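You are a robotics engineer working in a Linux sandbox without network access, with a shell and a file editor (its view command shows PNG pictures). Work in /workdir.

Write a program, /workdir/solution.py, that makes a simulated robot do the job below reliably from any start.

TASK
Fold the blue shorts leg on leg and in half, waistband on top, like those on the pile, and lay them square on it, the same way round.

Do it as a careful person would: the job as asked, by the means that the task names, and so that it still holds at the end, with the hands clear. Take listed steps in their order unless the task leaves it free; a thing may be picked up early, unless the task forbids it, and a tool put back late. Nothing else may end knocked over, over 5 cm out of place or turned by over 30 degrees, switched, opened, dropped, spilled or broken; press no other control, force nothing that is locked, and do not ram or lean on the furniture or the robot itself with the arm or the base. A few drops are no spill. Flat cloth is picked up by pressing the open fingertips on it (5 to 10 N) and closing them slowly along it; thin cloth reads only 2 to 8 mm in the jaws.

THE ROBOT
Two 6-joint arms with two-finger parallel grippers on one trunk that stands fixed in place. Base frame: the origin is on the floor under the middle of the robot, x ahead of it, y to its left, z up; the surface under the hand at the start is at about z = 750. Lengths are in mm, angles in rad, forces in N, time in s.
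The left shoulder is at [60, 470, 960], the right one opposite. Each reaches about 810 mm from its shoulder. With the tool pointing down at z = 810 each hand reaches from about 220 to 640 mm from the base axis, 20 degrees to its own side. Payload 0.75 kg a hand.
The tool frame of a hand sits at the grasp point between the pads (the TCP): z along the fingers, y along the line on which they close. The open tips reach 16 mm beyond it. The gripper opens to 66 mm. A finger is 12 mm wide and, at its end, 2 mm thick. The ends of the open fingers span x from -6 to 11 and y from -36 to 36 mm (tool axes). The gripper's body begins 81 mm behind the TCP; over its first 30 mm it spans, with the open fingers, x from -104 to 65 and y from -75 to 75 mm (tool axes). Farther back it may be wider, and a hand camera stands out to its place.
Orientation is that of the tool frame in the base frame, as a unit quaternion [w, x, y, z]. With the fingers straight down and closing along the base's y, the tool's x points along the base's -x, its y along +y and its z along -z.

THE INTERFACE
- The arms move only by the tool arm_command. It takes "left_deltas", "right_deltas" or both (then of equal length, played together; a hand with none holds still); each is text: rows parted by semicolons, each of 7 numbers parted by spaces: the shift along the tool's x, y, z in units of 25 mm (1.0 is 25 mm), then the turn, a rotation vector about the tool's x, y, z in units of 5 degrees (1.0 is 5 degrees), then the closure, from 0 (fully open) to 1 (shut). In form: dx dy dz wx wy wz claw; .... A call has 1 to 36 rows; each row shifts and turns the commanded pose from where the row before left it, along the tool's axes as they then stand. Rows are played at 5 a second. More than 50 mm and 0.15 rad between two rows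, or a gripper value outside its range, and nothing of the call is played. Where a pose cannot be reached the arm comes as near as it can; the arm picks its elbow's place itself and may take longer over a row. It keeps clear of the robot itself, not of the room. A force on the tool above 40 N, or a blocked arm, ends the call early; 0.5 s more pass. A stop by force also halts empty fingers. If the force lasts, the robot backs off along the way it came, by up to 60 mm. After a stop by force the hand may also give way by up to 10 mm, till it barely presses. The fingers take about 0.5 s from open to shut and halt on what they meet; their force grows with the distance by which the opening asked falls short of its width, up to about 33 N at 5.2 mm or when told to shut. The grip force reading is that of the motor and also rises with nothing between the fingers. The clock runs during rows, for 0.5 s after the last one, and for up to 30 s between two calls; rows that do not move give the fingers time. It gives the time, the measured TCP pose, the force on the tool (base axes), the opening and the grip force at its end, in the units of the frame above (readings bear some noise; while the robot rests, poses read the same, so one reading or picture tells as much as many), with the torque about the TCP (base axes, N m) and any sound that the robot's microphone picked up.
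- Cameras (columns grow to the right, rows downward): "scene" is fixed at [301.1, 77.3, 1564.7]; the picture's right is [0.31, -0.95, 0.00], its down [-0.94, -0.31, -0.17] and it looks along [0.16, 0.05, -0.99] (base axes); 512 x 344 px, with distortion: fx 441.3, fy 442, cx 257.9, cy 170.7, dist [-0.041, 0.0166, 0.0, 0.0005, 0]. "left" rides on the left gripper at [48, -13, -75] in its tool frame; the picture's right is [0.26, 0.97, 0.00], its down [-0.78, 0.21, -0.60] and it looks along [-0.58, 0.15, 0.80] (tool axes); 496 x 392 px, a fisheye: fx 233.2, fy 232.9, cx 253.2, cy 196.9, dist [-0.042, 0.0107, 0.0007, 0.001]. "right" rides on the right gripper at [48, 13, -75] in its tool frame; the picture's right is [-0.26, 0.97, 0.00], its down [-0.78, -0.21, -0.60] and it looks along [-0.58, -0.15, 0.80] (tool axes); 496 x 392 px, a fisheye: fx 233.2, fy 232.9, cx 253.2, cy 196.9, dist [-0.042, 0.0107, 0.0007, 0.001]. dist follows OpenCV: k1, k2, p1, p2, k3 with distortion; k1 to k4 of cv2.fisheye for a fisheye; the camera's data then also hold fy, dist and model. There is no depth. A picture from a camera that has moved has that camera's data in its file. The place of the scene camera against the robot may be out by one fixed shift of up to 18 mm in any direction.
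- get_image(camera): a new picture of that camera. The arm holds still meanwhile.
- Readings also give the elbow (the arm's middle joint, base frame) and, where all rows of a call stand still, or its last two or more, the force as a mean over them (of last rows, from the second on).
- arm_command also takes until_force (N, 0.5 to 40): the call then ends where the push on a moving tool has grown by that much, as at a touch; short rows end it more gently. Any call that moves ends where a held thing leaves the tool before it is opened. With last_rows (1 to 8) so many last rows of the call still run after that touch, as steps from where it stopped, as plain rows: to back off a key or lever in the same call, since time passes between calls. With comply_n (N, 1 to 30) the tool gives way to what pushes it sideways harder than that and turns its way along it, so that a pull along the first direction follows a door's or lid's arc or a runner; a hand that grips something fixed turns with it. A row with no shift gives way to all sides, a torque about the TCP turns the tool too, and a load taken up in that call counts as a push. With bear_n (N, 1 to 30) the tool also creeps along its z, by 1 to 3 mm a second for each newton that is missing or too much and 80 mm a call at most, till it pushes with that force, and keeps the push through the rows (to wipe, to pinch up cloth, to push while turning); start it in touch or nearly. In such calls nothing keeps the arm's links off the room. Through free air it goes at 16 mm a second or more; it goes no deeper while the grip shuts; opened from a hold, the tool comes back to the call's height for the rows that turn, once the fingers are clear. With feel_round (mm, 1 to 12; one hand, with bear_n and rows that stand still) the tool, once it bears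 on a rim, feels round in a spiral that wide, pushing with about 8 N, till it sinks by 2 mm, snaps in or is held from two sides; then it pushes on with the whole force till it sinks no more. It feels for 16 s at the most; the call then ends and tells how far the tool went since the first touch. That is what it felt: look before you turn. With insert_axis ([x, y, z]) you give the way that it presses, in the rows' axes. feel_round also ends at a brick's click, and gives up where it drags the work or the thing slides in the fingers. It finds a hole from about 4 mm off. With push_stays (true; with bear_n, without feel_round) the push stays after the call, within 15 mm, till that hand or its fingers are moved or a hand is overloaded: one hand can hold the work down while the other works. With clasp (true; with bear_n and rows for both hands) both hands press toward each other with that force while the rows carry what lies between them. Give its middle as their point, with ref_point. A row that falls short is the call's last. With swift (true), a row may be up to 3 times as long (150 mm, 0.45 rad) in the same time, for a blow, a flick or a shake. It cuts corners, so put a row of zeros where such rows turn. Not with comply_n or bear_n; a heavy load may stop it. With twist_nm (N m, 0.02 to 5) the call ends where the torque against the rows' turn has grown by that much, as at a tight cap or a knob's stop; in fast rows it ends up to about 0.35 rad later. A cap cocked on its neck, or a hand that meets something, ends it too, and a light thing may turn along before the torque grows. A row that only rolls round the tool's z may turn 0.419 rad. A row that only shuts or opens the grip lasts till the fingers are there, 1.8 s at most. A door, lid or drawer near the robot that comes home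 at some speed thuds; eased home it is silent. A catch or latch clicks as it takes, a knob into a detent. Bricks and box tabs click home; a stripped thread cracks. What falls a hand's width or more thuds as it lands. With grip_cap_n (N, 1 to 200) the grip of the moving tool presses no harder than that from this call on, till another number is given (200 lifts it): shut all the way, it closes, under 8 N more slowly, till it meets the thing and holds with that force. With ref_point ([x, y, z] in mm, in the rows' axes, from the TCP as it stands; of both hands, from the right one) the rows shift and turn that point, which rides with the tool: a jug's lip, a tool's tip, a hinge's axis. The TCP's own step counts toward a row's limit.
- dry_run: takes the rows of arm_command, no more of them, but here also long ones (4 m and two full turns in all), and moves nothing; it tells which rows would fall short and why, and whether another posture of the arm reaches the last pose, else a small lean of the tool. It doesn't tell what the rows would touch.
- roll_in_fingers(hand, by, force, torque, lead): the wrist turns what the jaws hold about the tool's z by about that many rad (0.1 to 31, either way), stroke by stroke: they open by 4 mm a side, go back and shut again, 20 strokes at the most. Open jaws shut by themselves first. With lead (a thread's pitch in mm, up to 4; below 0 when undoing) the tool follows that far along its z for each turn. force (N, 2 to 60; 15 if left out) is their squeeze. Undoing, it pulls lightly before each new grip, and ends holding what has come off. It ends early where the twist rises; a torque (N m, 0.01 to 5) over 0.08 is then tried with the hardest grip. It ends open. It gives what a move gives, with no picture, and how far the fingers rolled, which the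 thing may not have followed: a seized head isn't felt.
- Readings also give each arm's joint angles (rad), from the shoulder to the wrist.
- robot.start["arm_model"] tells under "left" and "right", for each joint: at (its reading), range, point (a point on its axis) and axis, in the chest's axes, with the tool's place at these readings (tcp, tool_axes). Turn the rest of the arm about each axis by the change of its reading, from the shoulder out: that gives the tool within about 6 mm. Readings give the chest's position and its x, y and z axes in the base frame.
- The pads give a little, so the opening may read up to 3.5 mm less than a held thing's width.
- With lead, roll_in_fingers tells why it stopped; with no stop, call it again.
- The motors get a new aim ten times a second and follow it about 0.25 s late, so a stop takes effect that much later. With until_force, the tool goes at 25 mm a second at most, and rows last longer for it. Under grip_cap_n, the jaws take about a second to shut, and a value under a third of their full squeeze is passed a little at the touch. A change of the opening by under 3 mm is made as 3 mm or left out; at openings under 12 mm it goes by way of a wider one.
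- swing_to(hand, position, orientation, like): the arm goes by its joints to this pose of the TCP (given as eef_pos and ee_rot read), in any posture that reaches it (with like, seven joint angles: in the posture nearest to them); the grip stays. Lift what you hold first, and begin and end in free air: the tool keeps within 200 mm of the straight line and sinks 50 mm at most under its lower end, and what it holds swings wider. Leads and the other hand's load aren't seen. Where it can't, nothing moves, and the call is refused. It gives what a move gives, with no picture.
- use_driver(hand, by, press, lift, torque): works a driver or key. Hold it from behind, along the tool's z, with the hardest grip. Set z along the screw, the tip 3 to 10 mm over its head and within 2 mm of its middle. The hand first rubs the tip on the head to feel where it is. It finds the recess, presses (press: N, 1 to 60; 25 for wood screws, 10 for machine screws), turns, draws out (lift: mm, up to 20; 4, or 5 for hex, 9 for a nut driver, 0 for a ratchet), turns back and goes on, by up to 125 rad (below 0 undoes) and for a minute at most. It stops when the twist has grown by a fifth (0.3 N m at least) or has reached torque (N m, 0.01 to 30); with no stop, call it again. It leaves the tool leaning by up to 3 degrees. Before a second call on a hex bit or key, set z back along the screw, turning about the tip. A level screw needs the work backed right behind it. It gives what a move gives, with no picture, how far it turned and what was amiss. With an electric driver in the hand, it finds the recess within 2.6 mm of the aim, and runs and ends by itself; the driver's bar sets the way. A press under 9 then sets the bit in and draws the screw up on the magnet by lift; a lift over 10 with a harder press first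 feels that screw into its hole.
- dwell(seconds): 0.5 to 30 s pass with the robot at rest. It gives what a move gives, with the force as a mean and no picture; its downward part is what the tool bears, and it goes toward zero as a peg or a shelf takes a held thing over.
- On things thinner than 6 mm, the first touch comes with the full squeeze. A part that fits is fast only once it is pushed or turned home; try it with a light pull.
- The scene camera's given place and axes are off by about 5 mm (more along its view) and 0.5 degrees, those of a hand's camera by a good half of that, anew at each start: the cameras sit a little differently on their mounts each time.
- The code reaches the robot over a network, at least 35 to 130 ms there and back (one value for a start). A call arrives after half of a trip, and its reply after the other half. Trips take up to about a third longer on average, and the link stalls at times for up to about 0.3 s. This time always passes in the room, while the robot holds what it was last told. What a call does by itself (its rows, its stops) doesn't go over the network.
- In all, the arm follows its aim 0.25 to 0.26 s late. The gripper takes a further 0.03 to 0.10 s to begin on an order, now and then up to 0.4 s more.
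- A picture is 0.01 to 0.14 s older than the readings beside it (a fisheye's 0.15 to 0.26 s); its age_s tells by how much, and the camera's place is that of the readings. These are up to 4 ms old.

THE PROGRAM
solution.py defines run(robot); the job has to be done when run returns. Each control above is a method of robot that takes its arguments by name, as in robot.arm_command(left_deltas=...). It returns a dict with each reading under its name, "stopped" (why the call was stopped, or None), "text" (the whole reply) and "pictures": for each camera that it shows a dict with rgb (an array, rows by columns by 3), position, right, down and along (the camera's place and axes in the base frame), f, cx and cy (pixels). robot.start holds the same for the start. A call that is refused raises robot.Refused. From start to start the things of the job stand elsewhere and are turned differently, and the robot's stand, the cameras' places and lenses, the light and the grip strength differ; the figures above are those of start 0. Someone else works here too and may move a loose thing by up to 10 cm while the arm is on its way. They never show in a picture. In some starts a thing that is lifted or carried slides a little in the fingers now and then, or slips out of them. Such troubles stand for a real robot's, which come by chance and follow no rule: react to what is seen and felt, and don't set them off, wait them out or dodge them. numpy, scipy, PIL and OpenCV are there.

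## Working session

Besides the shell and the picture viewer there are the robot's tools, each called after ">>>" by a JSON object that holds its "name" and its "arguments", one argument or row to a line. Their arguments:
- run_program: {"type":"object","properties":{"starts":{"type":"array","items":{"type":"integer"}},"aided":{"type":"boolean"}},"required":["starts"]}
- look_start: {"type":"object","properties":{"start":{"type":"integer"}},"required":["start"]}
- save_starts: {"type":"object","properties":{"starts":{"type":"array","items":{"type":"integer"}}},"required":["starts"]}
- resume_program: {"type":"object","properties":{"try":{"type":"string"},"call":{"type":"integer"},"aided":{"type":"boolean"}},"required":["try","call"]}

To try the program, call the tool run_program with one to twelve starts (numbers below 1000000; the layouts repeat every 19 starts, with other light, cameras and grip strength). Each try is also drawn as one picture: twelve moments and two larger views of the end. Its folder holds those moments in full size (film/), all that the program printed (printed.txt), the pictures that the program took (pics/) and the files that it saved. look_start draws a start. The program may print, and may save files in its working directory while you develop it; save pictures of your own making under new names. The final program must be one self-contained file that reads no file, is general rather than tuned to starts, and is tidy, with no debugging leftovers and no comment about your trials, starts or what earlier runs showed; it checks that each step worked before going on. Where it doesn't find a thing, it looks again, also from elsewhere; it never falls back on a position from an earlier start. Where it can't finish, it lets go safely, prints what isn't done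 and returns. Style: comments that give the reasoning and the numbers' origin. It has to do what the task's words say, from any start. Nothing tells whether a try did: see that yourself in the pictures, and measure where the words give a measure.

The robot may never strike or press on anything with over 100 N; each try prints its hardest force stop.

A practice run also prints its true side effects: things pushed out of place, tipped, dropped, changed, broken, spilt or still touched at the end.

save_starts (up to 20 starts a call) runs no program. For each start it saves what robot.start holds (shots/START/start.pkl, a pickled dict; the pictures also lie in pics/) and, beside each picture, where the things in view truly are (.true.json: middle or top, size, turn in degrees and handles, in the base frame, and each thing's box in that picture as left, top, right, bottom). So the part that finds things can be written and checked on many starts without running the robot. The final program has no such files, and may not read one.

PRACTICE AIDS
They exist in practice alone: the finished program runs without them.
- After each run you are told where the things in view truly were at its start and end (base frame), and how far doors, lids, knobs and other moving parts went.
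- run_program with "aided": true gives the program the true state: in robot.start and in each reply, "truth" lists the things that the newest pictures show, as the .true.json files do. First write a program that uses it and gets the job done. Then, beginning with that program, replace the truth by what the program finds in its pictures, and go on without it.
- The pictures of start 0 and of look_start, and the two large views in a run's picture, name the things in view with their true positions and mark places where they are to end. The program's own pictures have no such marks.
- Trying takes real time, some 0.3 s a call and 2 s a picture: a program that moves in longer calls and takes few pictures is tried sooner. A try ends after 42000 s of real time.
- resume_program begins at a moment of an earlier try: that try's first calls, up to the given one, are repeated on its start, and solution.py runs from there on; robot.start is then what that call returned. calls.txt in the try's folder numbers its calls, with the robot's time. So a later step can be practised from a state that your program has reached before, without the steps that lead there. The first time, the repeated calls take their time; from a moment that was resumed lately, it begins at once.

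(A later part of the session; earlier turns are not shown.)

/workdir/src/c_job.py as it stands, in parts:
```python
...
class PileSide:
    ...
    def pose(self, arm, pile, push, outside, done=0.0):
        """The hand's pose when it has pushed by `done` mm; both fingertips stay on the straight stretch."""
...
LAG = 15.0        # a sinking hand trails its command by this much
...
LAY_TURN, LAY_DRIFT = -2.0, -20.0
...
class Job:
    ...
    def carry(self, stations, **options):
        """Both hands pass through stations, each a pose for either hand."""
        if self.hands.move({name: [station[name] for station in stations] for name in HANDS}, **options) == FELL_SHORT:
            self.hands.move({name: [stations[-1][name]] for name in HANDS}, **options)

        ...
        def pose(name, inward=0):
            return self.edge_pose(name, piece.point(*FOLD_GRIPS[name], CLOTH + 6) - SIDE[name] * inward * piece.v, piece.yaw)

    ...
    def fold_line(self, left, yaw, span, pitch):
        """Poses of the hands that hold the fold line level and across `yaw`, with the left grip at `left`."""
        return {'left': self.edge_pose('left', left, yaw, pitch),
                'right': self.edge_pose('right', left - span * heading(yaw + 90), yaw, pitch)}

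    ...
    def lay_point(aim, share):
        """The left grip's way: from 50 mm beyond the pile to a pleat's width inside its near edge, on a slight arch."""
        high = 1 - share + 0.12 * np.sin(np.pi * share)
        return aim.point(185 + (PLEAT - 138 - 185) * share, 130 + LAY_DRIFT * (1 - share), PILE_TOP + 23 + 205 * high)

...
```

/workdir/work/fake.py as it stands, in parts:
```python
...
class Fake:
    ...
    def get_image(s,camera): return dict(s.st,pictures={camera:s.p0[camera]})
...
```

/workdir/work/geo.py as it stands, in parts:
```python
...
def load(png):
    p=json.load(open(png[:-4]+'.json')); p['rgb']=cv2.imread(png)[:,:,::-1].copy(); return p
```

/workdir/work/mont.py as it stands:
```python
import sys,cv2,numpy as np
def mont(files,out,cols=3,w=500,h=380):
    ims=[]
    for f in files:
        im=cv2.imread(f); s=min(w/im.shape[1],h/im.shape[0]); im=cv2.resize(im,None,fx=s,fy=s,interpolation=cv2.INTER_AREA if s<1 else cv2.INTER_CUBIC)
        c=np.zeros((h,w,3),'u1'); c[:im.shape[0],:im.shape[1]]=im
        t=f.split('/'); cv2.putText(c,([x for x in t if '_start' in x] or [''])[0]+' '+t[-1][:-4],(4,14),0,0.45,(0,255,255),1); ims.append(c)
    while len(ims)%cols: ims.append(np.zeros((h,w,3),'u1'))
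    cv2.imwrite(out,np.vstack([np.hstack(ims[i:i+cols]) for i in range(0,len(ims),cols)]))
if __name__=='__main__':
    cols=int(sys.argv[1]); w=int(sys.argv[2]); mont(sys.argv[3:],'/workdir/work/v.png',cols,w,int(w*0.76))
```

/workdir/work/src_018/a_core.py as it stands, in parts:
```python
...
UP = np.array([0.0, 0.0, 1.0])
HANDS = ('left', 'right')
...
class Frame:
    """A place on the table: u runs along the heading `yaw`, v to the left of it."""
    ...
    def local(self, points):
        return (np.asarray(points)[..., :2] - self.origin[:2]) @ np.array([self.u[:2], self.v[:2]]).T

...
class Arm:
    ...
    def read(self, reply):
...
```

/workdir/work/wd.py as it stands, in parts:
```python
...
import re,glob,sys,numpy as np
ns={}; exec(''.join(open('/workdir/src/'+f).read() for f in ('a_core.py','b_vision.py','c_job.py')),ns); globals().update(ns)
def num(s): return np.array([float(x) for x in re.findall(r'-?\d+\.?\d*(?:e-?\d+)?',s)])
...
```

>>> {"name": "run_program", "arguments": {
  "starts": [209,210,211,213,214,215,218,220,223,224,226,227],
  "aided": true
}}

```text
start 209: the program ran to its end; ended at 230 s after 149 calls; force stops 0; side effects: none; picture: runs/019_start209/film.png
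truly, at the start (base frame, mm): blue shorts middle [498.0, 135.0, 753.0], its own corners (two of the hem, then the upper outer ends) [[277.0, -194.0, 756.0], [244.0, 439.0, 756.0], [729.0, 346.0, 757.0], [749.0, -47.0, 760.0]], the middle of its top edge [739.0, 147.0, 753.0], 100% lying open; folded beige shorts middle [402.0, 659.0, 774.0], turned -93.0 degrees; folded grey shorts middle [393.0, 651.0, 758.0], turned -96.0 degrees
truly, at the end (base frame, mm): blue shorts middle [431.0, 676.0, 791.0], its own corners (two of the hem, then the upper outer ends) [[472.0, 506.0, 784.0], [467.0, 503.0, 795.0], [591.0, 611.0, 772.0], [571.0, 603.0, 805.0]], the middle of its top edge [600.0, 793.0, 804.0], 32% lying open; folded beige shorts middle [447.0, 651.0, 774.0], turned -96.0 degrees; folded grey shorts middle [438.0, 649.0, 758.0], turned -98.0 degrees; iron heat dial middle [365.0, 991.0, 939.0], turned to 0.0 degrees (shut 0.0, open 270.0); iron middle [350.0, 991.0, 936.0], turned 0.0 degrees
truly, parts that move: iron heat dial turns from 0 (shut) to 270 (open) degrees: 0 at the start, 0 to 0 on the way, 0 at the end
Done: the shorts lie folded on the pile.

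start 210: the program ran to its end; ended at 235 s after 155 calls; force stops 0; side effects: none; picture: runs/019_start210/film.png
truly, at the start (base frame, mm): blue shorts middle [494.0, -110.0, 753.0], its own corners (two of the hem, then the upper outer ends) [[304.0, -458.0, 756.0], [213.0, 170.0, 756.0], [705.0, 121.0, 756.0], [761.0, -269.0, 760.0]], the middle of its top edge [733.0, -76.0, 753.0], 100% lying open
truly, at the end (base frame, mm): blue shorts middle [375.0, 469.0, 791.0], its own corners (two of the hem, then the upper outer ends) [[417.0, 299.0, 784.0], [410.0, 294.0, 796.0], [536.0, 403.0, 785.0], [520.0, 397.0, 800.0]], the middle of its top edge [538.0, 592.0, 800.0], 31% lying open; folded beige shorts middle [403.0, 446.0, 774.0], turned -94.0 degrees; folded grey shorts middle [393.0, 444.0, 758.0], turned -97.0 degrees; iron heat dial middle [315.0, 791.0, 939.0], turned to 0.0 degrees (shut 0.0, open 270.0); iron middle [300.0, 791.0, 936.0], turned 0.0 degrees
truly, parts that move: iron heat dial turns from 0 (shut) to 270 (open) degrees: 0 at the start, 0 to 0 on the way, 0 at the end
Done: the shorts lie folded on the pile.

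start 211: the program ran to its end; ended at 226 s after 143 calls; force stops 0; side effects: none; picture: runs/019_start211/film.png
truly, at the start (base frame, mm): blue shorts middle [462.0, 64.0, 753.0], its own corners (two of the hem, then the upper outer ends) [[215.0, -246.0, 756.0], [233.0, 388.0, 756.0], [709.0, 256.0, 757.0], [698.0, -137.0, 760.0]], the middle of its top edge [704.0, 57.0, 753.0], 100% lying open; folded beige shorts middle [424.0, 645.0, 774.0], turned -88.0 degrees; folded grey shorts middle [417.0, 631.0, 758.0], turned -91.0 degrees
truly, at the end (base frame, mm): blue shorts middle [423.0, 672.0, 791.0], its own corners (two of the hem, then the upper outer ends) [[487.0, 511.0, 784.0], [489.0, 510.0, 792.0], [577.0, 617.0, 784.0], [576.0, 617.0, 808.0]], the middle of its top edge [574.0, 810.0, 796.0], 30% lying open; folded beige shorts middle [442.0, 649.0, 774.0], turned -89.0 degrees; iron heat dial middle [315.0, 991.0, 939.0], turned to 0.0 degrees (shut 0.0, open 270.0); iron middle [300.0, 991.0, 936.0], turned 0.0 degrees
truly, parts that move: iron heat dial turns from 0 (shut) to 270 (open) degrees: 0 at the start, 0 to 0 on the way, 0 at the end
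Done: the shorts lie folded on the pile.

start 213: the program ran to its end; ended at 205 s after 139 calls; force stops 0; side effects: none; picture: runs/019_start213/film.png
truly, at the start (base frame, mm): blue shorts middle [448.0, -65.0, 753.0], its own corners (two of the hem, then the upper outer ends) [[227.0, -394.0, 756.0], [194.0, 239.0, 756.0], [679.0, 146.0, 757.0], [699.0, -247.0, 760.0]], the middle of its top edge [689.0, -53.0, 753.0], 100% lying open; folded beige shorts middle [447.0, 428.0, 774.0], turned -93.0 degrees; folded grey shorts middle [438.0, 419.0, 758.0], turned -95.0 degrees
truly, at the end (base frame, mm): blue shorts middle [439.0, 454.0, 791.0], its own corners (two of the hem, then the upper outer ends) [[468.0, 299.0, 783.0], [464.0, 278.0, 799.0], [600.0, 395.0, 787.0], [586.0, 389.0, 801.0]], the middle of its top edge [600.0, 584.0, 798.0], 30% lying open; folded beige shorts middle [459.0, 432.0, 774.0], turned -95.0 degrees; folded grey shorts middle [454.0, 438.0, 758.0], turned -98.0 degrees; iron heat dial middle [315.0, 791.0, 939.0], turned to 0.0 degrees (shut 0.0, open 270.0); iron middle [300.0, 791.0, 936.0], turned 0.0 degrees
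truly, parts that move: iron heat dial turns from 0 (shut) to 270 (open) degrees: 0 at the start, 0 to 0 on the way, 0 at the end
Done: the shorts lie folded on the pile.

start 214: the program ran to its end; ended at 224 s after 142 calls; force stops 0; side effects: none; picture: runs/019_start214/film.png
truly, at the start (base frame, mm): blue shorts middle [484.0, 105.0, 753.0], its own corners (two of the hem, then the upper outer ends) [[261.0, -223.0, 756.0], [232.0, 410.0, 757.0], [716.0, 314.0, 757.0], [734.0, -78.0, 760.0]], the middle of its top edge [726.0, 116.0, 753.0], 100% lying open; folded beige shorts middle [482.0, 640.0, 774.0], turned -83.0 degrees
truly, at the end (base frame, mm): blue shorts middle [476.0, 647.0, 791.0], its own corners (two of the hem, then the upper outer ends) [[550.0, 492.0, 770.0], [565.0, 498.0, 785.0], [634.0, 616.0, 768.0], [635.0, 605.0, 797.0]], the middle of its top edge [610.0, 798.0, 800.0], 31% lying open; folded beige shorts middle [469.0, 639.0, 774.0], turned -87.0 degrees; folded grey shorts middle [483.0, 630.0, 758.0], turned -89.0 degrees; iron heat dial middle [365.0, 991.0, 939.0], turned to 0.0 degrees (shut 0.0, open 270.0); iron middle [350.0, 991.0, 936.0], turned 0.0 degrees
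truly, parts that move: iron heat dial turns from 0 (shut) to 270 (open) degrees: 0 at the start, 0 to 0 on the way, 0 at the end
Done: the shorts lie folded on the pile.

start 215: the program ran to its end; ended at 195 s after 129 calls; force stops 0; side effects: none; picture: runs/019_start215/film.png
truly, at the start (base frame, mm): blue shorts middle [448.0, 85.0, 753.0], its own corners (two of the hem, then the upper outer ends) [[227.0, -244.0, 756.0], [194.0, 389.0, 756.0], [679.0, 296.0, 757.0], [699.0, -97.0, 760.0]], the middle of its top edge [689.0, 97.0, 753.0], 100% lying open; folded beige shorts middle [390.0, 616.0, 774.0], turned -77.0 degrees; folded grey shorts middle [387.0, 611.0, 758.0], turned -80.0 degrees
truly, at the end (base frame, mm): blue shorts middle [366.0, 644.0, 791.0], its own corners (two of the hem, then the upper outer ends) [[447.0, 489.0, 783.0], [460.0, 486.0, 793.0], [523.0, 617.0, 784.0], [523.0, 631.0, 810.0]], the middle of its top edge [482.0, 811.0, 789.0], 31% lying open; folded beige shorts middle [387.0, 626.0, 774.0], turned -80.0 degrees; iron heat dial middle [315.0, 941.0, 939.0], turned to 0.0 degrees (shut 0.0, open 270.0); iron middle [300.0, 941.0, 936.0], turned 0.0 degrees
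truly, parts that move: iron heat dial turns from 0 (shut) to 270 (open) degrees: 0 at the start, 0 to 0 on the way, 0 at the end
Done: the shorts lie folded on the pile.

start 218: the program ran to its end; ended at 271 s after 173 calls; force stops 0; side effects: none; picture: runs/019_start218/film.png
truly, at the start (base frame, mm): blue shorts middle [436.0, 56.0, 753.0], its own corners (two of the hem, then the upper outer ends) [[217.0, -274.0, 756.0], [180.0, 359.0, 757.0], [666.0, 268.0, 757.0], [688.0, -125.0, 760.0]], the middle of its top edge [677.0, 70.0, 753.0], 100% lying open
truly, at the end (base frame, mm): blue shorts middle [413.0, 639.0, 791.0], its own corners (two of the hem, then the upper outer ends) [[443.0, 471.0, 783.0], [466.0, 474.0, 799.0], [572.0, 581.0, 786.0], [562.0, 569.0, 802.0]], the middle of its top edge [575.0, 762.0, 806.0], 32% lying open; folded beige shorts middle [438.0, 616.0, 774.0], turned -90.0 degrees; folded grey shorts middle [430.0, 602.0, 758.0], turned -92.0 degrees; iron heat dial middle [315.0, 941.0, 939.0], turned to 0.0 degrees (shut 0.0, open 270.0); iron middle [300.0, 941.0, 936.0], turned 0.0 degrees
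truly, parts that move: iron heat dial turns from 0 (shut) to 270 (open) degrees: 0 at the start, 0 to 0 on the way, 0 at the end
Done: the shorts lie folded on the pile.

start 220: the program ran to its end; ended at 248 s after 166 calls; force stops 0; side effects: none; picture: runs/019_start220/film.png
truly, at the start (base frame, mm): blue shorts middle [448.0, -65.0, 753.0], its own corners (two of the hem, then the upper outer ends) [[227.0, -394.0, 756.0], [194.0, 239.0, 756.0], [679.0, 146.0, 757.0], [699.0, -247.0, 760.0]], the middle of its top edge [689.0, -53.0, 753.0], 100% lying open
truly, at the end (base frame, mm): blue shorts middle [425.0, 467.0, 791.0], its own corners (two of the hem, then the upper outer ends) [[433.0, 295.0, 783.0], [429.0, 285.0, 796.0], [563.0, 362.0, 785.0], [556.0, 381.0, 801.0]], the middle of its top edge [608.0, 556.0, 788.0], 31% lying open; folded beige shorts middle [437.0, 438.0, 774.0], turned -108.0 degrees; folded grey shorts middle [436.0, 437.0, 758.0], turned -110.0 degrees; iron heat dial middle [315.0, 791.0, 939.0], turned to 0.0 degrees (shut 0.0, open 270.0); iron middle [300.0, 791.0, 936.0], turned 0.0 degrees
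truly, parts that move: iron heat dial turns from 0 (shut) to 270 (open) degrees: 0 at the start, 0 to 0 on the way, 0 at the end
Done: the shorts lie folded on the pile.

start 223: the program ran to its end; ended at 248 s after 165 calls; force stops 0; side effects: none; picture: runs/019_start223/film.png
truly, at the start (base frame, mm): blue shorts middle [449.0, -97.0, 753.0], its own corners (two of the hem, then the upper outer ends) [[230.0, -428.0, 756.0], [193.0, 205.0, 756.0], [678.0, 115.0, 757.0], [701.0, -277.0, 760.0]], the middle of its top edge [690.0, -83.0, 753.0], 100% lying open; folded beige shorts middle [396.0, 483.0, 774.0], turned -101.0 degrees
truly, at the end (base frame, mm): blue shorts middle [403.0, 495.0, 791.0], its own corners (two of the hem, then the upper outer ends) [[400.0, 318.0, 783.0], [422.0, 318.0, 798.0], [559.0, 413.0, 778.0], [547.0, 417.0, 805.0]], the middle of its top edge [581.0, 607.0, 791.0], 32% lying open; folded beige shorts middle [417.0, 474.0, 774.0], turned -102.0 degrees; folded grey shorts middle [409.0, 479.0, 758.0], turned -105.0 degrees; iron heat dial middle [315.0, 791.0, 939.0], turned to 0.0 degrees (shut 0.0, open 270.0); iron middle [300.0, 791.0, 936.0], turned 0.0 degrees
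truly, parts that move: iron heat dial turns from 0 (shut) to 270 (open) degrees: 0 at the start, 0 to 0 on the way, 0 at the end
Done: the shorts lie folded on the pile.

start 224: the program ran to its end; ended at 191 s after 128 calls; force stops 0; side effects: none; picture: runs/019_start224/film.png
truly, at the start (base frame, mm): blue shorts middle [432.0, 2.0, 753.0], its own corners (two of the hem, then the upper outer ends) [[207.0, -324.0, 756.0], [182.0, 310.0, 756.0], [666.0, 209.0, 757.0], [680.0, -184.0, 760.0]], the middle of its top edge [674.0, 11.0, 753.0], 100% lying open
truly, at the end (base frame, mm): blue shorts middle [412.0, 578.0, 791.0], its own corners (two of the hem, then the upper outer ends) [[516.0, 448.0, 783.0], [531.0, 434.0, 794.0], [584.0, 572.0, 784.0], [567.0, 585.0, 802.0]], the middle of its top edge [512.0, 756.0, 786.0], 32% lying open; iron heat dial middle [315.0, 891.0, 939.0], turned to 0.0 degrees (shut 0.0, open 270.0); iron middle [300.0, 891.0, 936.0], turned 0.0 degrees
truly, parts that move: iron heat dial turns from 0 (shut) to 270 (open) degrees: 0 at the start, 0 to 0 on the way, 0 at the end
Done: the shorts lie folded on the pile.

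start 226: the program ran to its end; ended at 247 s after 168 calls; force stops 0; side effects: none; picture: runs/019_start226/film.png
truly, at the start (base frame, mm): blue shorts middle [448.0, 135.0, 753.0], its own corners (two of the hem, then the upper outer ends) [[227.0, -194.0, 756.0], [194.0, 439.0, 756.0], [679.0, 346.0, 757.0], [699.0, -47.0, 760.0]], the middle of its top edge [689.0, 147.0, 753.0], 100% lying open; folded beige shorts middle [383.0, 646.0, 774.0], turned -90.0 degrees; folded grey shorts middle [375.0, 634.0, 758.0], turned -93.0 degrees
truly, at the end (base frame, mm): blue shorts middle [403.0, 664.0, 791.0], its own corners (two of the hem, then the upper outer ends) [[446.0, 495.0, 784.0], [444.0, 498.0, 794.0], [560.0, 598.0, 768.0], [548.0, 593.0, 804.0]], the middle of its top edge [567.0, 786.0, 798.0], 30% lying open; folded beige shorts middle [416.0, 644.0, 774.0], turned -95.0 degrees; folded grey shorts middle [405.0, 645.0, 758.0], turned -96.0 degrees; iron heat dial middle [315.0, 991.0, 939.0], turned to 0.0 degrees (shut 0.0, open 270.0); iron middle [300.0, 991.0, 936.0], turned 0.0 degrees
truly, parts that move: iron heat dial turns from 0 (shut) to 270 (open) degrees: 0 at the start, 0 to 0 on the way, 0 at the end
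Done: the shorts lie folded on the pile.

start 227: the program ran to its end; ended at 229 s after 148 calls; force stops 0; side effects: none; picture: runs/019_start227/film.png
truly, at the start (base frame, mm): blue shorts middle [448.0, 85.0, 753.0], its own corners (two of the hem, then the upper outer ends) [[227.0, -244.0, 756.0], [194.0, 389.0, 756.0], [679.0, 296.0, 757.0], [699.0, -97.0, 760.0]], the middle of its top edge [689.0, 97.0, 753.0], 100% lying open
truly, at the end (base frame, mm): blue shorts middle [362.0, 611.0, 791.0], its own corners (two of the hem, then the upper outer ends) [[415.0, 444.0, 777.0], [426.0, 442.0, 795.0], [514.0, 556.0, 772.0], [518.0, 557.0, 794.0]], the middle of its top edge [514.0, 750.0, 791.0], 30% lying open; folded beige shorts middle [355.0, 597.0, 774.0], turned -92.0 degrees; folded grey shorts middle [369.0, 588.0, 758.0], turned -88.0 degrees; iron heat dial middle [315.0, 941.0, 939.0], turned to 0.0 degrees (shut 0.0, open 270.0); iron middle [300.0, 941.0, 936.0], turned 0.0 degrees
truly, parts that move: iron heat dial turns from 0 (shut) to 270 (open) degrees: 0 at the start, 0 to 0 on the way, 0 at the end
Done: the shorts lie folded on the pile.
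```

```bash
cd /workdir/work && python wd.py 019 | cut -c1-170; python pd.py 019 | grep right | cut -c1-190; python onpile.py 019 209 210 211 213 214 215 218 220 223 224 226 227
```

```text
209 hems [[29.0, -283.0], [41.0, -290.0]] neck [464.  -4.] grips [225. -33.] [ 207. -262.] skew 4.7 4.9 pred 313 got 305 scene [300. 300.]
210 hems [[34.0, -293.0], [46.0, -298.0]] neck [466. -10.] grips [223. -32.] [ 206. -259.] skew 4.3 5.2 pred 311 got 309 scene [300.]
211 hems [[39.0, -292.0], [49.0, -298.0]] neck [468.  -2.] grips [224. -35.] [ 207. -260.] skew 4.3 4.5 pred 319 got 300 scene []
213 hems [[44.0, -305.0], [56.0, -304.0]] neck [457.  -3.] grips [225. -35.] [ 207. -261.] skew 4.6 4.3 pred 327 got 319 scene [302. 302.]
214 hems [[33.0, -295.0], [30.0, -293.0]] neck [464.  -7.] grips [223. -33.] [ 208. -260.] skew 4.0 4.4 pred 311 got 302 scene [290. 292. 292.]
215 hems [[25.0, -280.0], [23.0, -287.0]] neck [456.   2.] grips [223. -33.] [ 205. -261.] skew 4.5 4.4 pred 317 got 317 scene [302. 302.]
218 hems [[51.0, -309.0], [42.0, -302.0]] neck [464. -15.] grips [223. -34.] [ 207. -260.] skew 4.2 4.7 pred 315 got 294 scene [292. 298.]
220 hems [[31.0, -286.0], [39.0, -296.0]] neck [458.  -3.] grips [225. -35.] [ 206. -260.] skew 4.8 5.5 pred 320 got 313 scene [300. 300.]
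223 hems [[40.0, -294.0], [38.0, -293.0]] neck [467.  -1.] grips [225. -35.] [ 208. -260.] skew 4.3 4.7 pred 318 got 326 scene [306. 304. 304.]
224 hems [[37.0, -287.0], [36.0, -294.0]] neck [471.  -7.] grips [223. -34.] [ 207. -260.] skew 4.2 3.6 pred 312 got 310 scene [296.]
226 hems [[38.0, -301.0], [51.0, -303.0]] neck [466.  -6.] grips [223. -33.] [ 206. -258.] skew 4.5 4.7 pred 321 got 305 scene [296. 296. 294.]
227 hems [[34.0, -291.0], [33.0, -298.0]] neck [466.  -8.] grips [224. -34.] [ 206. -259.] skew 4.7 4.9 pred 317 got 308 scene [294.]
[316.9 309.1 298.4   4.4 291.8] [4.6 8.3 3.7 0.2 4.6]
[[1.   0.44 0.31 0.56 0.92]
 [0.44 1.   0.67 0.36 0.24]
 [0.31 0.67 1.   0.36 0.2 ]
 [0.56 0.36 0.36 1.   0.26]
 [0.92 0.24 0.2  0.26 1.  ]]
019_start209 right plan [2.000e-01 8.300e+00 2.411e+02] pile slant 8.4 len 239 turn -3 want 2 hand u -6.0 -20.0 err [  -2. -242.] grey [-9.  3.] [-7.  3.] 0.0
019_start209 right plan [1.000e-01 9.000e+00 2.404e+02] pile slant 1.2 len 235 turn 2 want 5 hand u -12.0 -51.0 err [ 47. -12.] grey [-7.  3.] [-9. -3.] 1.0
019_start210 right plan [  0.2   9.  127.4] pile slant 6.9 len 134 turn 0 want 3 hand u -8.0 -13.0 err [  13. -119.] grey [-10.   1.] [-10.  -1.] 0.0
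019_start210 right plan [1.000e-01 9.000e+00 1.187e+02] pile slant 2.4 len 110 turn 1 want 6 hand u -16.0 -22.0 err [ 29. -10.] grey [-10.  -1.] [-10.  -3.] -1.0
019_start211 right plan [  0.3   2.6 228.1] pile slant 2.0 len 231 turn 1 want 7 hand u -19.0 -27.0 err [  -6. -226.] grey [-8.  0.] [-10.  -5.] 1.0
019_start211 right plan [2.000e-01 5.900e+00 2.231e+02] pile slant 1.1 len 227 turn 5 want 7 hand u -10.0 -39.0 err [20.  2.] grey [-10.  -5.] [ -9. -14.] 0.0
019_start213 right plan [  0.5  -6.6 236. ] pile slant -7.6 len 242 turn -1 want 2 hand u -46.0 -40.0 err [8. 4.] grey [-6.  6.] [-6.  6.] -1.0
019_start214 right plan [  0.5  -6.8 460.1] pile slant -6.0 len 450 turn 9 want 12 hand u -23.0 -15.0 err [-10.  -8.] grey [14.  0.] [ 14. -10.] 0.0
019_start215 right plan [ 3.000e-01 -3.000e-01  4.309e+02] pile slant 1.3 len 433 turn 14 want 17 hand u -16.0 -25.0 err [-6.  6.] grey [-10.  11.] [-6.  9.] 1.0
019_start218 right plan [2.000e-01 6.200e+00 2.153e+02] pile slant 3.9 len 214 turn 1 want 7 hand u -10.0 -27.0 err [  13. -223.] grey [-7.  0.] [-8. -3.] -1.0
019_start218 right plan [1.000e-01 9.000e+00 2.229e+02] pile slant 0.2 len 208 turn 6 want 9 hand u -14.0 -59.0 err [ 43. -16.] grey [-8. -3.] [ -7. -14.] 1.0
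019_start220 right plan [  0.3   9.  127. ] pile slant 5.0 len 125 turn -3 want -15 hand u -13.0 -27.0 err [   7. -128.] grey [-8. -8.] [-6. -6.] 0.0
019_start220 right plan [  0.3   9.  128.3] pile slant 0.6 len 111 turn -7 want -12 hand u -22.0 -51.0 err [ 36. -23.] grey [-6. -6.] [-2. -3.] 0.0
019_start223 right plan [  0.2   9.  149. ] pile slant 9.0 len 152 turn -5 want -8 hand u -7.0 -13.0 err [  -9. -146.] grey [-13.   8.] [-11.   4.] 1.0
019_start223 right plan [  0.2   9.  143.5] pile slant 4.1 len 139 turn -4 want -7 hand u -9.0 -21.0 err [ 19. -11.] grey [-11.   4.] [-9.  3.] 0.0
019_start224 right plan [  0.5  -9.7 365. ] pile slant -9.7 len 368 turn 25 want 26 hand u -41.0 -28.0 err [10.  6.] grey [-5. 12.] [-8. 11.] -1.0
019_start226 right plan [2.000e-01 8.400e+00 2.298e+02] pile slant 8.4 len 232 turn -1 want 4 hand u -7.0 -21.0 err [  11. -232.] grey [-11.  11.] [-10.   2.] 0.0
019_start226 right plan [1.000e-01 9.000e+00 2.252e+02] pile slant 5.1 len 226 turn 0 want 5 hand u -21.0 -35.0 err [35. -8.] grey [-10.   2.] [-11.   0.] 1.0
019_start227 right plan [2.00e-01 8.40e+00 2.11e+02] pile slant 12.8 len 207 turn 4 want 11 hand u 26.0 16.0 err [  -1. -210.] grey [9. 7.] [ 14. -11.] 4.0
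019_start227 right plan [1.000e-01 8.700e+00 2.129e+02] pile slant 11.0 len 201 turn 1 want 9 hand u 22.0 11.0 err [-9. -9.] grey [ 14. -11.] [14. -9.] 1.0
209 hems [[46, -142], [41, -145]] waist [[147, -22], [131, -33]] neck [137. 160.] top 813.0 mid [-17.  23.]
      [  9.    nan  -2.5 -14.5] [  9.    nan  -2.5 -14.5] 228 done 229.4
210 hems [[31, -147], [26, -153]] waist [[139, -32], [124, -39]] neck [123. 156.] top 820.0 mid [-28.  19.]
      [  1.    nan   nan -12.5] [  1.    nan  -4.5 -12.5] 222 done 234.9
211 hems [[47, -138], [49, -139]] waist [[138, -32], [137, -32]] neck [134. 161.] top 815.0 mid [-16.  23.]
      [ -1.    nan   nan -20.5] [ -1.   -5.    nan -20.5] 221 done 225.5
213 hems [[19, -132], [18, -153]] waist [[142, -23], [128, -30]] neck [124. 165.] top 812.0 mid [-23.  20.]
      [-11.    nan  -2.5 -12.5] [-11.    nan  -2.5 -12.5] 224 done 205.0
214 hems [[71, -150], [86, -145]] waist [[161, -31], [160, -41]] neck [144. 153.] top 816.0 mid [3. 8.]
      [-11.    nan  -0.5 -26.5] [ -3.    nan -10.5 -14.5] [ -3.    nan -10.5 -14.5] 226 226 done 223.7
215 hems [[38, -146], [51, -151]] waist [[134, -32], [136, -18]] neck [124. 166.] top 815.0 mid [-17.  20.]
      [ -7.    nan  -2.5 -12.5] [ -7.    nan  -2.5 -12.5] 227 done 194.8
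218 hems [[14, -145], [36, -141]] waist [[138, -31], [129, -42]] neck [135. 150.] top 815.0 mid [-22.  22.]
      [ -5.    nan -10.5 -14.5] [ -7.    nan  -4.5 -14.5] 221 !! STOPPED 176.2 ['right'] stopped in row 6 (right hand): the held thing left the tool; the commanded pose is now the measured one done 270.8
220 hems [[43, -134], [43, -145]] waist [[145, -29], [132, -14]] neck [125. 169.] top 814.0 mid [-19.  26.]
      [  nan   nan  -4.5 -12.5] [  nan   nan  -4.5 -12.5] 221 done 247.9
223 hems [[28, -159], [44, -151]] waist [[155, -27], [143, -26]] neck [131. 167.] top 814.0 mid [-16.  16.]
      [  1.    nan   5.5 -16.5] [ 3.   nan -8.5 -4.5] [ 3.   nan -8.5 -4.5] 221 221 done 247.5
224 hems [[35, -138], [45, -156]] waist [[140, -44], [129, -26]] neck [135. 154.] top 811.0 mid [-18.  21.]
      [-7.   nan  nan -6.5] [ -7.    1.  -12.5  -8.5] 225 done 190.9
226 hems [[54, -146], [52, -143]] waist [[150, -28], [142, -34]] neck [135. 160.] top 815.0 mid [-10.  16.]
      [ -5.7   nan  -2.5 -18.5] [ -1.7   nan  -6.5 -14.5] [ -3.    nan  -8.5 -14.5] 222 222 done 247.1
227 hems [[65, -149], [75, -153]] waist [[159, -34], [163, -32]] neck [152. 160.] top 814.0 mid [ 6. 16.]
      [ -7.  -13.    nan -12.5] [ -7.    nan -10.5 -12.5] 222 done 228.4
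```

View /workdir/work/v.png

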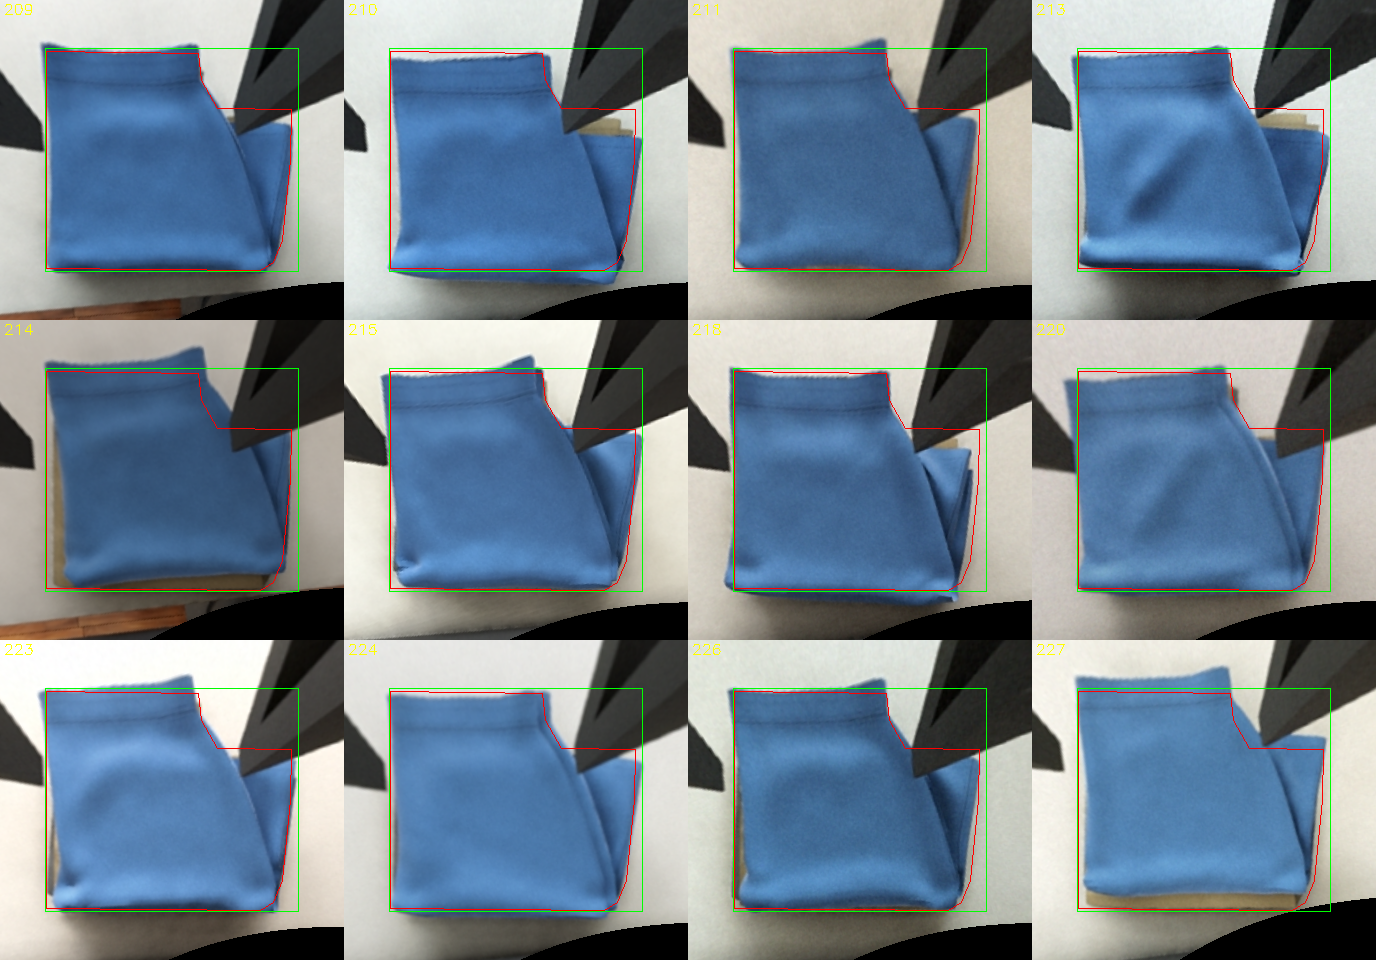

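```bash
cd /workdir/runs && for s in 019_start214 019_start227 018_start202; do echo == $s; sed -n '/^push left/,/^push right/p' $s/log.txt | grep -E "beige|grey|^top2|^down2|overh|= fit|^rise|blue" | cut -c1-150 | tail -n +4; done
```

```text
== 019_start214
  = fit [378.4 196.   -5.4] n=129
  = fit [221.1 -27.5  13.3] n=338
  # appr blue  [[282, -303, 766], [293, -307, 751], [734, -104, 752], [733, -110, 777]] neck [683.0, 77.0, 765.0] top 784.0
  # open blue  [[285, -305, 767], [296, -308, 751], [734, -104, 752], [733, -110, 776]] neck [683.0, 77.0, 765.0] top 780.0
  # open blue  [[285, -305, 767], [296, -309, 751], [734, -104, 752], [733, -110, 776]] neck [683.0, 77.0, 765.0] top 780.0
  # shut blue  [[321, -307, 773], [318, -306, 751], [721, -110, 752], [717, -117, 777]] neck [674.0, 72.0, 767.0] top 794.0
  # top2 blue  [[499, 31, 858], [530, 31, 853], [550, 150, 788], [588, 131, 804]] neck [625.0, 315.0, 825.0] top 1076.0
  = fit [382.3 194.7  -5.3] n=149
top2 t=166.8 l tip=[ 554.  293. 1054.] off=[1. 2. 4.] F=[10. -2.  0.] roll=46.5 gap=4.4 sq=27.9
top2 t=166.8 r tip=[ 518.   63. 1047.] off=[-5. -2. -3.] F=[-11. -15.  -6.] roll=-46.6 gap=6.4 sq=17.3
down2 t=174.3 l tip=[278. 338. 801.] off=[ 6. -5.  6.] F=[-0.  2. -4.] roll=7.4 gap=4.4 sq=28.6
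down2 t=174.3 r tip=[251. 114. 805.] off=[13.  3.  9.] F=[1. 4. 4.] roll=-8.4 gap=6.4 sq=17.6
  # over blue  [[409, 58, 783], [417, 58, 796], [509, 161, 784], [506, 154, 808]] neck [516.0, 347.0, 800.0] top 831.0
= overhangs t=174 [-11.    nan  -0.5 -26.5]
  # top2 blue  [[505, -2, 880], [534, 6, 869], [549, 121, 796], [589, 100, 813]] neck [635.0, 281.0, 821.0] top 1074.0
  = fit [382.3 194.7  -5.2] n=150
top2 t=178.8 l tip=[ 555.  282. 1050.] off=[-2.  5.  0.] F=[-8.  2. -3.] roll=46.0 gap=4.2 sq=28.0
top2 t=178.8 r tip=[ 529.   50. 1064.] off=[ 1. -2. 14.] F=[-10. -12.  -4.] roll=-45.9 gap=6.0 sq=16.4
down2 t=187.3 l tip=[283. 323. 803.] off=[8. 2. 5.] F=[-4.  1.  1.] roll=7.8 gap=4.2 sq=27.7
down2 t=187.3 r tip=[264.  96. 808.] off=[24.  8. 33.] F=[ 1. -7.  7.] roll=-8.0 gap=5.8 sq=28.2
  # over blue  [[416, 43, 772], [431, 48, 788], [519, 153, 773], [516, 144, 800]] neck [520.0, 338.0, 800.0] top 831.0
  # over beige [361.0, 200.0, 774.0] -6.0
= overhangs t=187 [ -3.    nan -10.5 -14.5]
rise t=190.2 l tip=[278. 321. 834.] off=[3. 2. 0.] F=[-1.  1. -6.] roll=6.4 gap=26.4 sq=0.0
rise t=190.2 r tip=[245.  89. 813.] off=[6. 1. 2.] F=[ 1. -1. -5.] roll=-6.8 gap=27.2 sq=0.0
  # pile blue  [[416, 43, 772], [431, 47, 787], [518, 152, 774], [516, 142, 801]] neck [520.0, 337.0, 801.0] top 816.0
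  = fit [377.8 194.9  -4.5] n=94
= overhangs t=200 [ -3.    nan -10.5 -14.5]
== 019_start227
  = fit [389.8 183.7  -4. ] n=128
  = fit [209.4  -9.5   7.2] n=389
  # appr blue  [[248, -297, 768], [255, -302, 752], [713, -137, 752], [712, -139, 773]] neck [677.0, 51.0, 762.0] top 781.0
  # open blue  [[252, -299, 769], [258, -304, 752], [713, -137, 752], [712, -139, 773]] neck [677.0, 51.0, 762.0] top 777.0
  # shut blue  [[280, -294, 771], [279, -301, 752], [699, -150, 752], [697, -150, 774]] neck [673.0, 41.0, 763.0] top 784.0
  # top2 blue  [[504, 17, 873], [526, 8, 867], [563, 127, 798], [604, 118, 808]] neck [628.0, 304.0, 823.0] top 1072.0
  = fit [388.4 183.5  -4.2] n=117
top2 t=154.4 l tip=[ 562.  282. 1054.] off=[0. 0. 5.] F=[12. -3.  1.] roll=46.5 gap=6.8 sq=16.6
top2 t=154.4 r tip=[ 535.   57. 1048.] off=[-3. -3. -2.] F=[-10. -13.  -6.] roll=-46.5 gap=6.0 sq=24.0
down2 t=162.8 l tip=[286. 322. 801.] off=[10. -5.  9.] F=[-2.  1. -1.] roll=7.3 gap=6.8 sq=16.4
down2 t=162.8 r tip=[265. 101. 805.] off=[14. -0.  8.] F=[3. 4. 3.] roll=-8.1 gap=6.1 sq=24.5
  # over blue  [[414, 32, 778], [424, 27, 794], [522, 135, 775], [525, 137, 798]] neck [538.0, 328.0, 794.0] top 826.0
  # over beige [368.0, 188.0, 774.0] -7.0
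= overhangs t=163 [ -7.  -13.    nan -12.5]
rise t=169.8 l tip=[282. 325. 830.] off=[ 4. -4.  4.] F=[-1. -0. -6.] roll=6.3 gap=26.7 sq=0.1
rise t=169.8 r tip=[259.  92. 817.] off=[  8.  -9. -16.] F=[ 1.  0. -6.] roll=-7.4 gap=26.1 sq=0.1
  # pile blue  [[414, 32, 777], [424, 27, 794], [522, 135, 773], [526, 136, 795]] neck [538.0, 328.0, 792.0] top 814.0
  = fit [389.3 182.6  -5.7] n=143
= overhangs t=180 [ -7.    nan -10.5 -12.5]
== 018_start202
  = fit [376.4 183.8  -4.8] n=121
  = fit [210.7 -25.6  12.6] n=351
  # appr blue  [[273, -302, 769], [282, -304, 752], [722, -101, 752], [720, -99, 775]] neck [670.0, 81.0, 765.0] top 781.0
  # top2 blue  [[505, 38, 861], [543, 32, 858], [559, 141, 783], [600, 136, 804]] neck [616.0, 322.0, 815.0] top 1067.0
  = fit [377.9 185.8  -4.9] n=106
top2 t=140.3 l tip=[ 548.  286. 1052.] off=[-3. -3.  2.] F=[11. -2.  0.] roll=46.7 gap=6.4 sq=16.5
top2 t=140.3 r tip=[ 518.   76. 1046.] off=[-7. -0. -4.] F=[-11. -16.  -6.] roll=-46.5 gap=5.9 sq=21.0
down2 t=148.1 l tip=[279. 325. 799.] off=[ 10. -13.  14.] F=[-1.  2.  6.] roll=8.3 gap=7.3 sq=20.5
down2 t=148.1 r tip=[260. 116. 803.] off=[19.  1. 14.] F=[4. 7. 8.] roll=-7.8 gap=6.6 sq=23.5
  # over blue  [[416, 51, 784], [427, 52, 796], [523, 148, 780], [516, 155, 812]] neck [530.0, 340.0, 798.0] top 818.0
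= overhangs t=148 [  5.    nan   3.5 -26.5]
  # top2 blue  [[507, 8, 881], [540, 4, 873], [552, 111, 793], [595, 104, 815]] neck [591.0, 294.0, 807.0] top 1073.0
  = fit [377.9 185.8  -4.8] n=105
top2 t=152.4 l tip=[ 543.  272. 1050.] off=[-4. -2. -0.] F=[-9.  1. -2.] roll=45.8 gap=6.0 sq=16.0
top2 t=152.4 r tip=[ 520.   58. 1061.] off=[-2. -3. 11.] F=[ -7. -10.  -4.] roll=-45.6 gap=5.7 sq=20.1
down2 t=160.8 l tip=[276. 312. 799.] off=[16. -1. 11.] F=[1. 0. 5.] roll=8.6 gap=7.3 sq=20.2
down2 t=160.8 r tip=[257.  99. 804.] off=[24. 12. 36.] F=[ 1. -7.  9.] roll=-8.5 gap=6.0 sq=21.7
  # over blue  [[411, 34, 783], [424, 35, 795], [521, 132, 773], [512, 138, 809]] neck [529.0, 322.0, 797.0] top 820.0
  # over beige [364.0, 188.0, 774.0] -5.0
= overhangs t=161 [  3.    nan -14.5 -12.5]
rise t=169.0 l tip=[259. 312. 825.] off=[-0.  1.  1.] F=[-1. -1. -7.] roll=5.5 gap=26.3 sq=0.1
rise t=169.0 r tip=[239.  92. 813.] off=[6. 5. 9.] F=[ 4. 10. -5.] roll=-8.7 gap=26.0 sq=0.1
  # pile blue  [[411, 34, 783], [424, 34, 794], [520, 131, 773], [511, 135, 809]] neck [530.0, 322.0, 795.0] top 811.0
  = fit [386.9 175.9  -4.2] n=90
= overhangs t=179 [  1.    nan -14.5 -12.5]
```

```bash
cd /workdir/runs/019_start227 && grep -n -E "^ *(1[01][0-9]|12[0-5])\b" calls.txt | cut -c1-210 | head -30; sed -n '/^154.4/,/^170/p' text.txt | cut -c1-220; ls film; ls k*top2* k*over*
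```

```text
100:100 149.9 s get_image
101:101 151.0 s arm_command
102:102 154.4 s arm_command
103:103 154.5 s get_image
104:104 156.6 s arm_command
105:105 157.8 s arm_command
106:106 159.3 s arm_command
107:107 160.7 s arm_command
108:108 161.8 s arm_command
109:109 162.8 s arm_command
110:110 162.9 s get_image
111:111 168.6 s arm_command
112:112 169.8 s arm_command
113:113 170.8 s arm_command
114:114 173.9 s arm_command
115:115 177.3 s arm_command
116:116 177.4 s get_image
117:117 180.3 s arm_command
118:118 180.4 s get_image
119:119 183.5 s arm_command
120:120 184.8 s arm_command
121:121 185.7 s arm_command
122:122 186.5 s arm_command
123:123 187.3 s arm_command
124:124 189.3 s arm_command
125:125 190.7 s arm_command
154.4 14 [] | l want=[ 567.  282. 1058.] read=[ 567.  283. 1063.] true=[ 562.  282. 1054.] F=[12. -3.  1.] gap=6.8 | r want=[ 539.   65. 1056.] read=[ 535.   62. 1054.] true=[ 535.   57. 1048.] F=[-10. -13.  -6.] gap=6.0
156.6 4 [] | l want=[ 588.  283. 1003.] read=[ 588.  278. 1020.] true=[ 581.  276. 1012.] F=[ 1. -1.  2.] gap=6.8 | r want=[ 559.   62. 1002.] read=[ 559.   59. 1008.] true=[ 559.   56. 1002.] F=[-1.  0.  1.] gap=6.0
157.8 3 [] | l want=[502. 297. 959.] read=[505. 293. 966.] true=[497. 292. 958.] F=[ 8. -3. -4.] gap=6.8 | r want=[472.  77. 968.] read=[475.  74. 955.] true=[475.  71. 949.] F=[10. 15. -1.] gap=6.0
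159.3 4 [] | l want=[384. 311. 886.] read=[392. 308. 895.] true=[383. 310. 888.] F=[ 9. -1. -3.] gap=6.8 | r want=[353.  94. 906.] read=[359.  90. 895.] true=[359.  86. 889.] F=[ 7. 11. -2.] gap=6.0
160.7 4 [] | l want=[316. 318. 824.] read=[328. 314. 837.] true=[317. 315. 831.] F=[2. 0. 2.] gap=6.6 | r want=[287. 103. 846.] read=[298. 101. 851.] true=[296.  97. 844.] F=[1. 1. 3.] gap=6.0
161.8 2 [] | l want=[290. 323. 796.] read=[306. 318. 809.] true=[294. 319. 804.] F=[4. 0. 4.] gap=6.8 | r want=[261. 105. 807.] read=[277. 103. 815.] true=[274. 100. 808.] F=[2. 2. 4.] gap=6.0
162.8 1 [] | l want=[287. 325. 797.] read=[297. 320. 805.] true=[286. 322. 801.] F=[-2.  1. -1.] gap=6.8 | r want=[254. 104. 804.] read=[269. 104. 812.] true=[265. 101. 805.] F=[3. 4. 3.] gap=6.1
168.6 1 [] | l want=[287. 325. 797.] read=[297. 320. 805.] true=[286. 322. 801.] F=[-2.  1.  2.] gap=26.7 | r want=[254. 104. 804.] read=[265. 102. 808.] true=[261.  99. 801.] F=[-0.  1.  2.] gap=26.1
169.8 3 [] | l want=[287. 325. 832.] read=[292. 321. 835.] true=[282. 325. 830.] F=[-1. -0. -6.] gap=26.7 | r want=[254. 104. 839.] read=[262.  95. 824.] true=[259.  92. 817.] F=[ 1.  0. -6.] gap=26.1
170.8 2 [] | l want=[287. 325. 907.] read=[290. 322. 909.] true=[283. 328. 903.] F=[-1. -0. -4.] gap=26.7 | r want=[254. 104. 914.] read=[262.  97. 899.] true=[261.  93. 892.] F=[ 2.  1. -5.] gap=26.1
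00_0s.png
01_15s.png
02_34s.png
03_58s.png
04_72s.png
05_86s.png
06_107s.png
07_130s.png
08_144s.png
09_163s.png
10_191s.png
11_229s.png
k30_top2_scene.pkl
k30_top2_scene.png
k31_over_scene.pkl
k31_over_scene.png
k33_over_scene.pkl
k33_over_scene.png
```

```bash
cd /workdir/work && head -c 1500 e8.py; echo ....; grep -l "arm_model" *.py; cat ks.py | head -20
```

```text
FOLDED_ONCE = Outline([(u, -v) for u, v in HALF])

class Job:
    def __init__(self, robot):
        self.robot, self.hands, self.scene = robot, Hands(robot), SceneMount()

    def look(self, camera):
        return View(self.robot.get_image(camera=camera)['pictures'][camera], self.scene if camera == 'scene' else self.hands[camera])

    def survey(self):
        hands = self.hands
        views = [View(p, self.scene if c == 'scene' else hands[c]) for c, p in self.robot.start['pictures'].items()]
        shorts, _ = calibrate(views, search(views, FLAT, Frame(250, 0, 0), (150, 250, 40)))
        for u, v, z in ((170, 150, 1000), (30, 150, 870)):
            hands.move({n: [(*hands[n].outstretched(shorts.point(u, s * v, z), shorts.yaw), 0)] for n, s in zip(HANDS, (1, -1))}, hold=1)
            views += [self.look(n) for n in HANDS]
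        shorts, misfit = calibrate(views, shorts)
        log('shorts', shorts.values(), np.round(misfit, 2).tolist())
        return shorts

    def hover(self, poses, height, claw, exact=True):
        hands = self.hands
        hands.move({n: [(p + (height + 30) * UP, R, claw), (p + height * UP, R)] for n, (p, R) in poses.items()})
        if exact:
            hands.settle({n: (p + height * UP, R) for n, (p, R) in poses.items()})

    def touch(self, name, force, floor=CLOTH):
        arm = self.hands[name]
        for _ in range(3):
            if self.hands.bear(name, [arm.claw] * 6, force) < 6 or arm.pose()[0][2] < floor + 1: break
        s....
e4.py
import sys,glob
sys.path.insert(0,'/workdir/work')
from mont import mont
# ks.py RUN tag_cam[:i],... width starts...   one row per start (or wraps at COLS env)
import os
run=sys.argv[1]; tags=sys.argv[2].split(','); w=int(sys.argv[3]); fs=[]
for s in sys.argv[4:]:
    for t in tags:
        t,_,i=t.partition(':'); l=sorted(glob.glob(f'/workdir/runs/{run}_start{s}/k*_{t}.png')); 
        fs.append(l[min(int(i or 0),len(l)-1)] if l else '/workdir/work/none.png')
mont(fs,'/workdir/work/v.png',int(os.environ.get('COLS',len(tags))),w,int(w*(0.675 if all('scene' in t for t in tags) else 0.79)))
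```

View /workdir/runs/019_start227/film/09_163s.png

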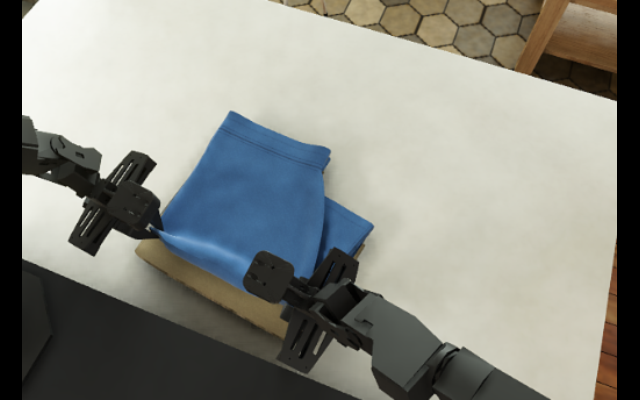

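```bash
cd /workdir/work && grep -n "arm_model" e4.py | cut -c1-200 | head; cat > x1.py <<'E'


import pickle
def run(robot):
    start = dict(robot.start)
    if 'arm_model' not in start:
        print('no model', list(start)); start['arm_model'] = MODEL
    class R:
        def __getattr__(s, k): return getattr(robot, k)
    r = R(); r.start = start
    job = Job(r); h = job.hands
    h['left'].offsets[6:] = (-8, 0, -7); h['right'].offsets[6:] = (-1, -4, -6)
    h['left'].command = (np.array([567., 282, 1058]), h['left'].reading[1]); h['right'].command = (np.array([539., 65, 1056]), h['right'].reading[1])
    for n in HANDS: h[n].claw = 1.0
    aim, span = Frame(389.8, 183.7, -4), 222
    def station(share): return job.fold_line(job.lay_point(aim, share), aim.yaw + LAY_TURN, span, 45 - 38 * share)
    job.carry([{name: (tip - LAG * UP, rotation) for name, (tip, rotation) in station(0).items()}], hold=2)
    def rep(tag):
        r = robot.get_image(camera='scene'); cv2.imwrite(f'x_{tag}.png', np.asarray(r['pictures']['scene']['rgb'])[..., ::-1])
        T = {t['name'].replace('folded ', '')[:4]: t for t in r['truth']}; b = T['blue']
        loc = lambda p: [*aim.local(p).round().astype(int).tolist(), int(p[2])]
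        print(tag, 'L', loc(h['left'].pose()[0]), 'hems', loc(b['own_corners'][0]), loc(b['own_corners'][1]), 'waist', loc(b['own_corners'][2]), loc(b['own_corners'][3]), 'neck', loc(b['neck']), 'beige', loc(T['beig']['centre']) if 'beig' in T else None)
    rep('00')
    for i, s in enumerate(np.linspace(0.1, 1, 10)):
        job.carry([station(s)], lead=True); rep('%02d' % (i + 1))
E
cd /workdir && python - <<'E'
import pickle
m=pickle.load(open('shots/18/start.pkl','rb'))['arm_model']
import numpy as np, json
s=''.join(open('src/'+f).read() for f in ('a_core.py','b_vision.py','c_job.py'))
open('solution.py','w').write(s+'\nMODEL = '+repr(json.loads(json.dumps(m,default=lambda a:np.asarray(a).tolist())))+open('work/x1.py').read())
E
python -m py_compile solution.py
```

```text
28:    pickle.dump(dict(rec=rec,scene=sc,truth=tr,model=robot.start['arm_model']),open('cal.pkl','wb'))
```

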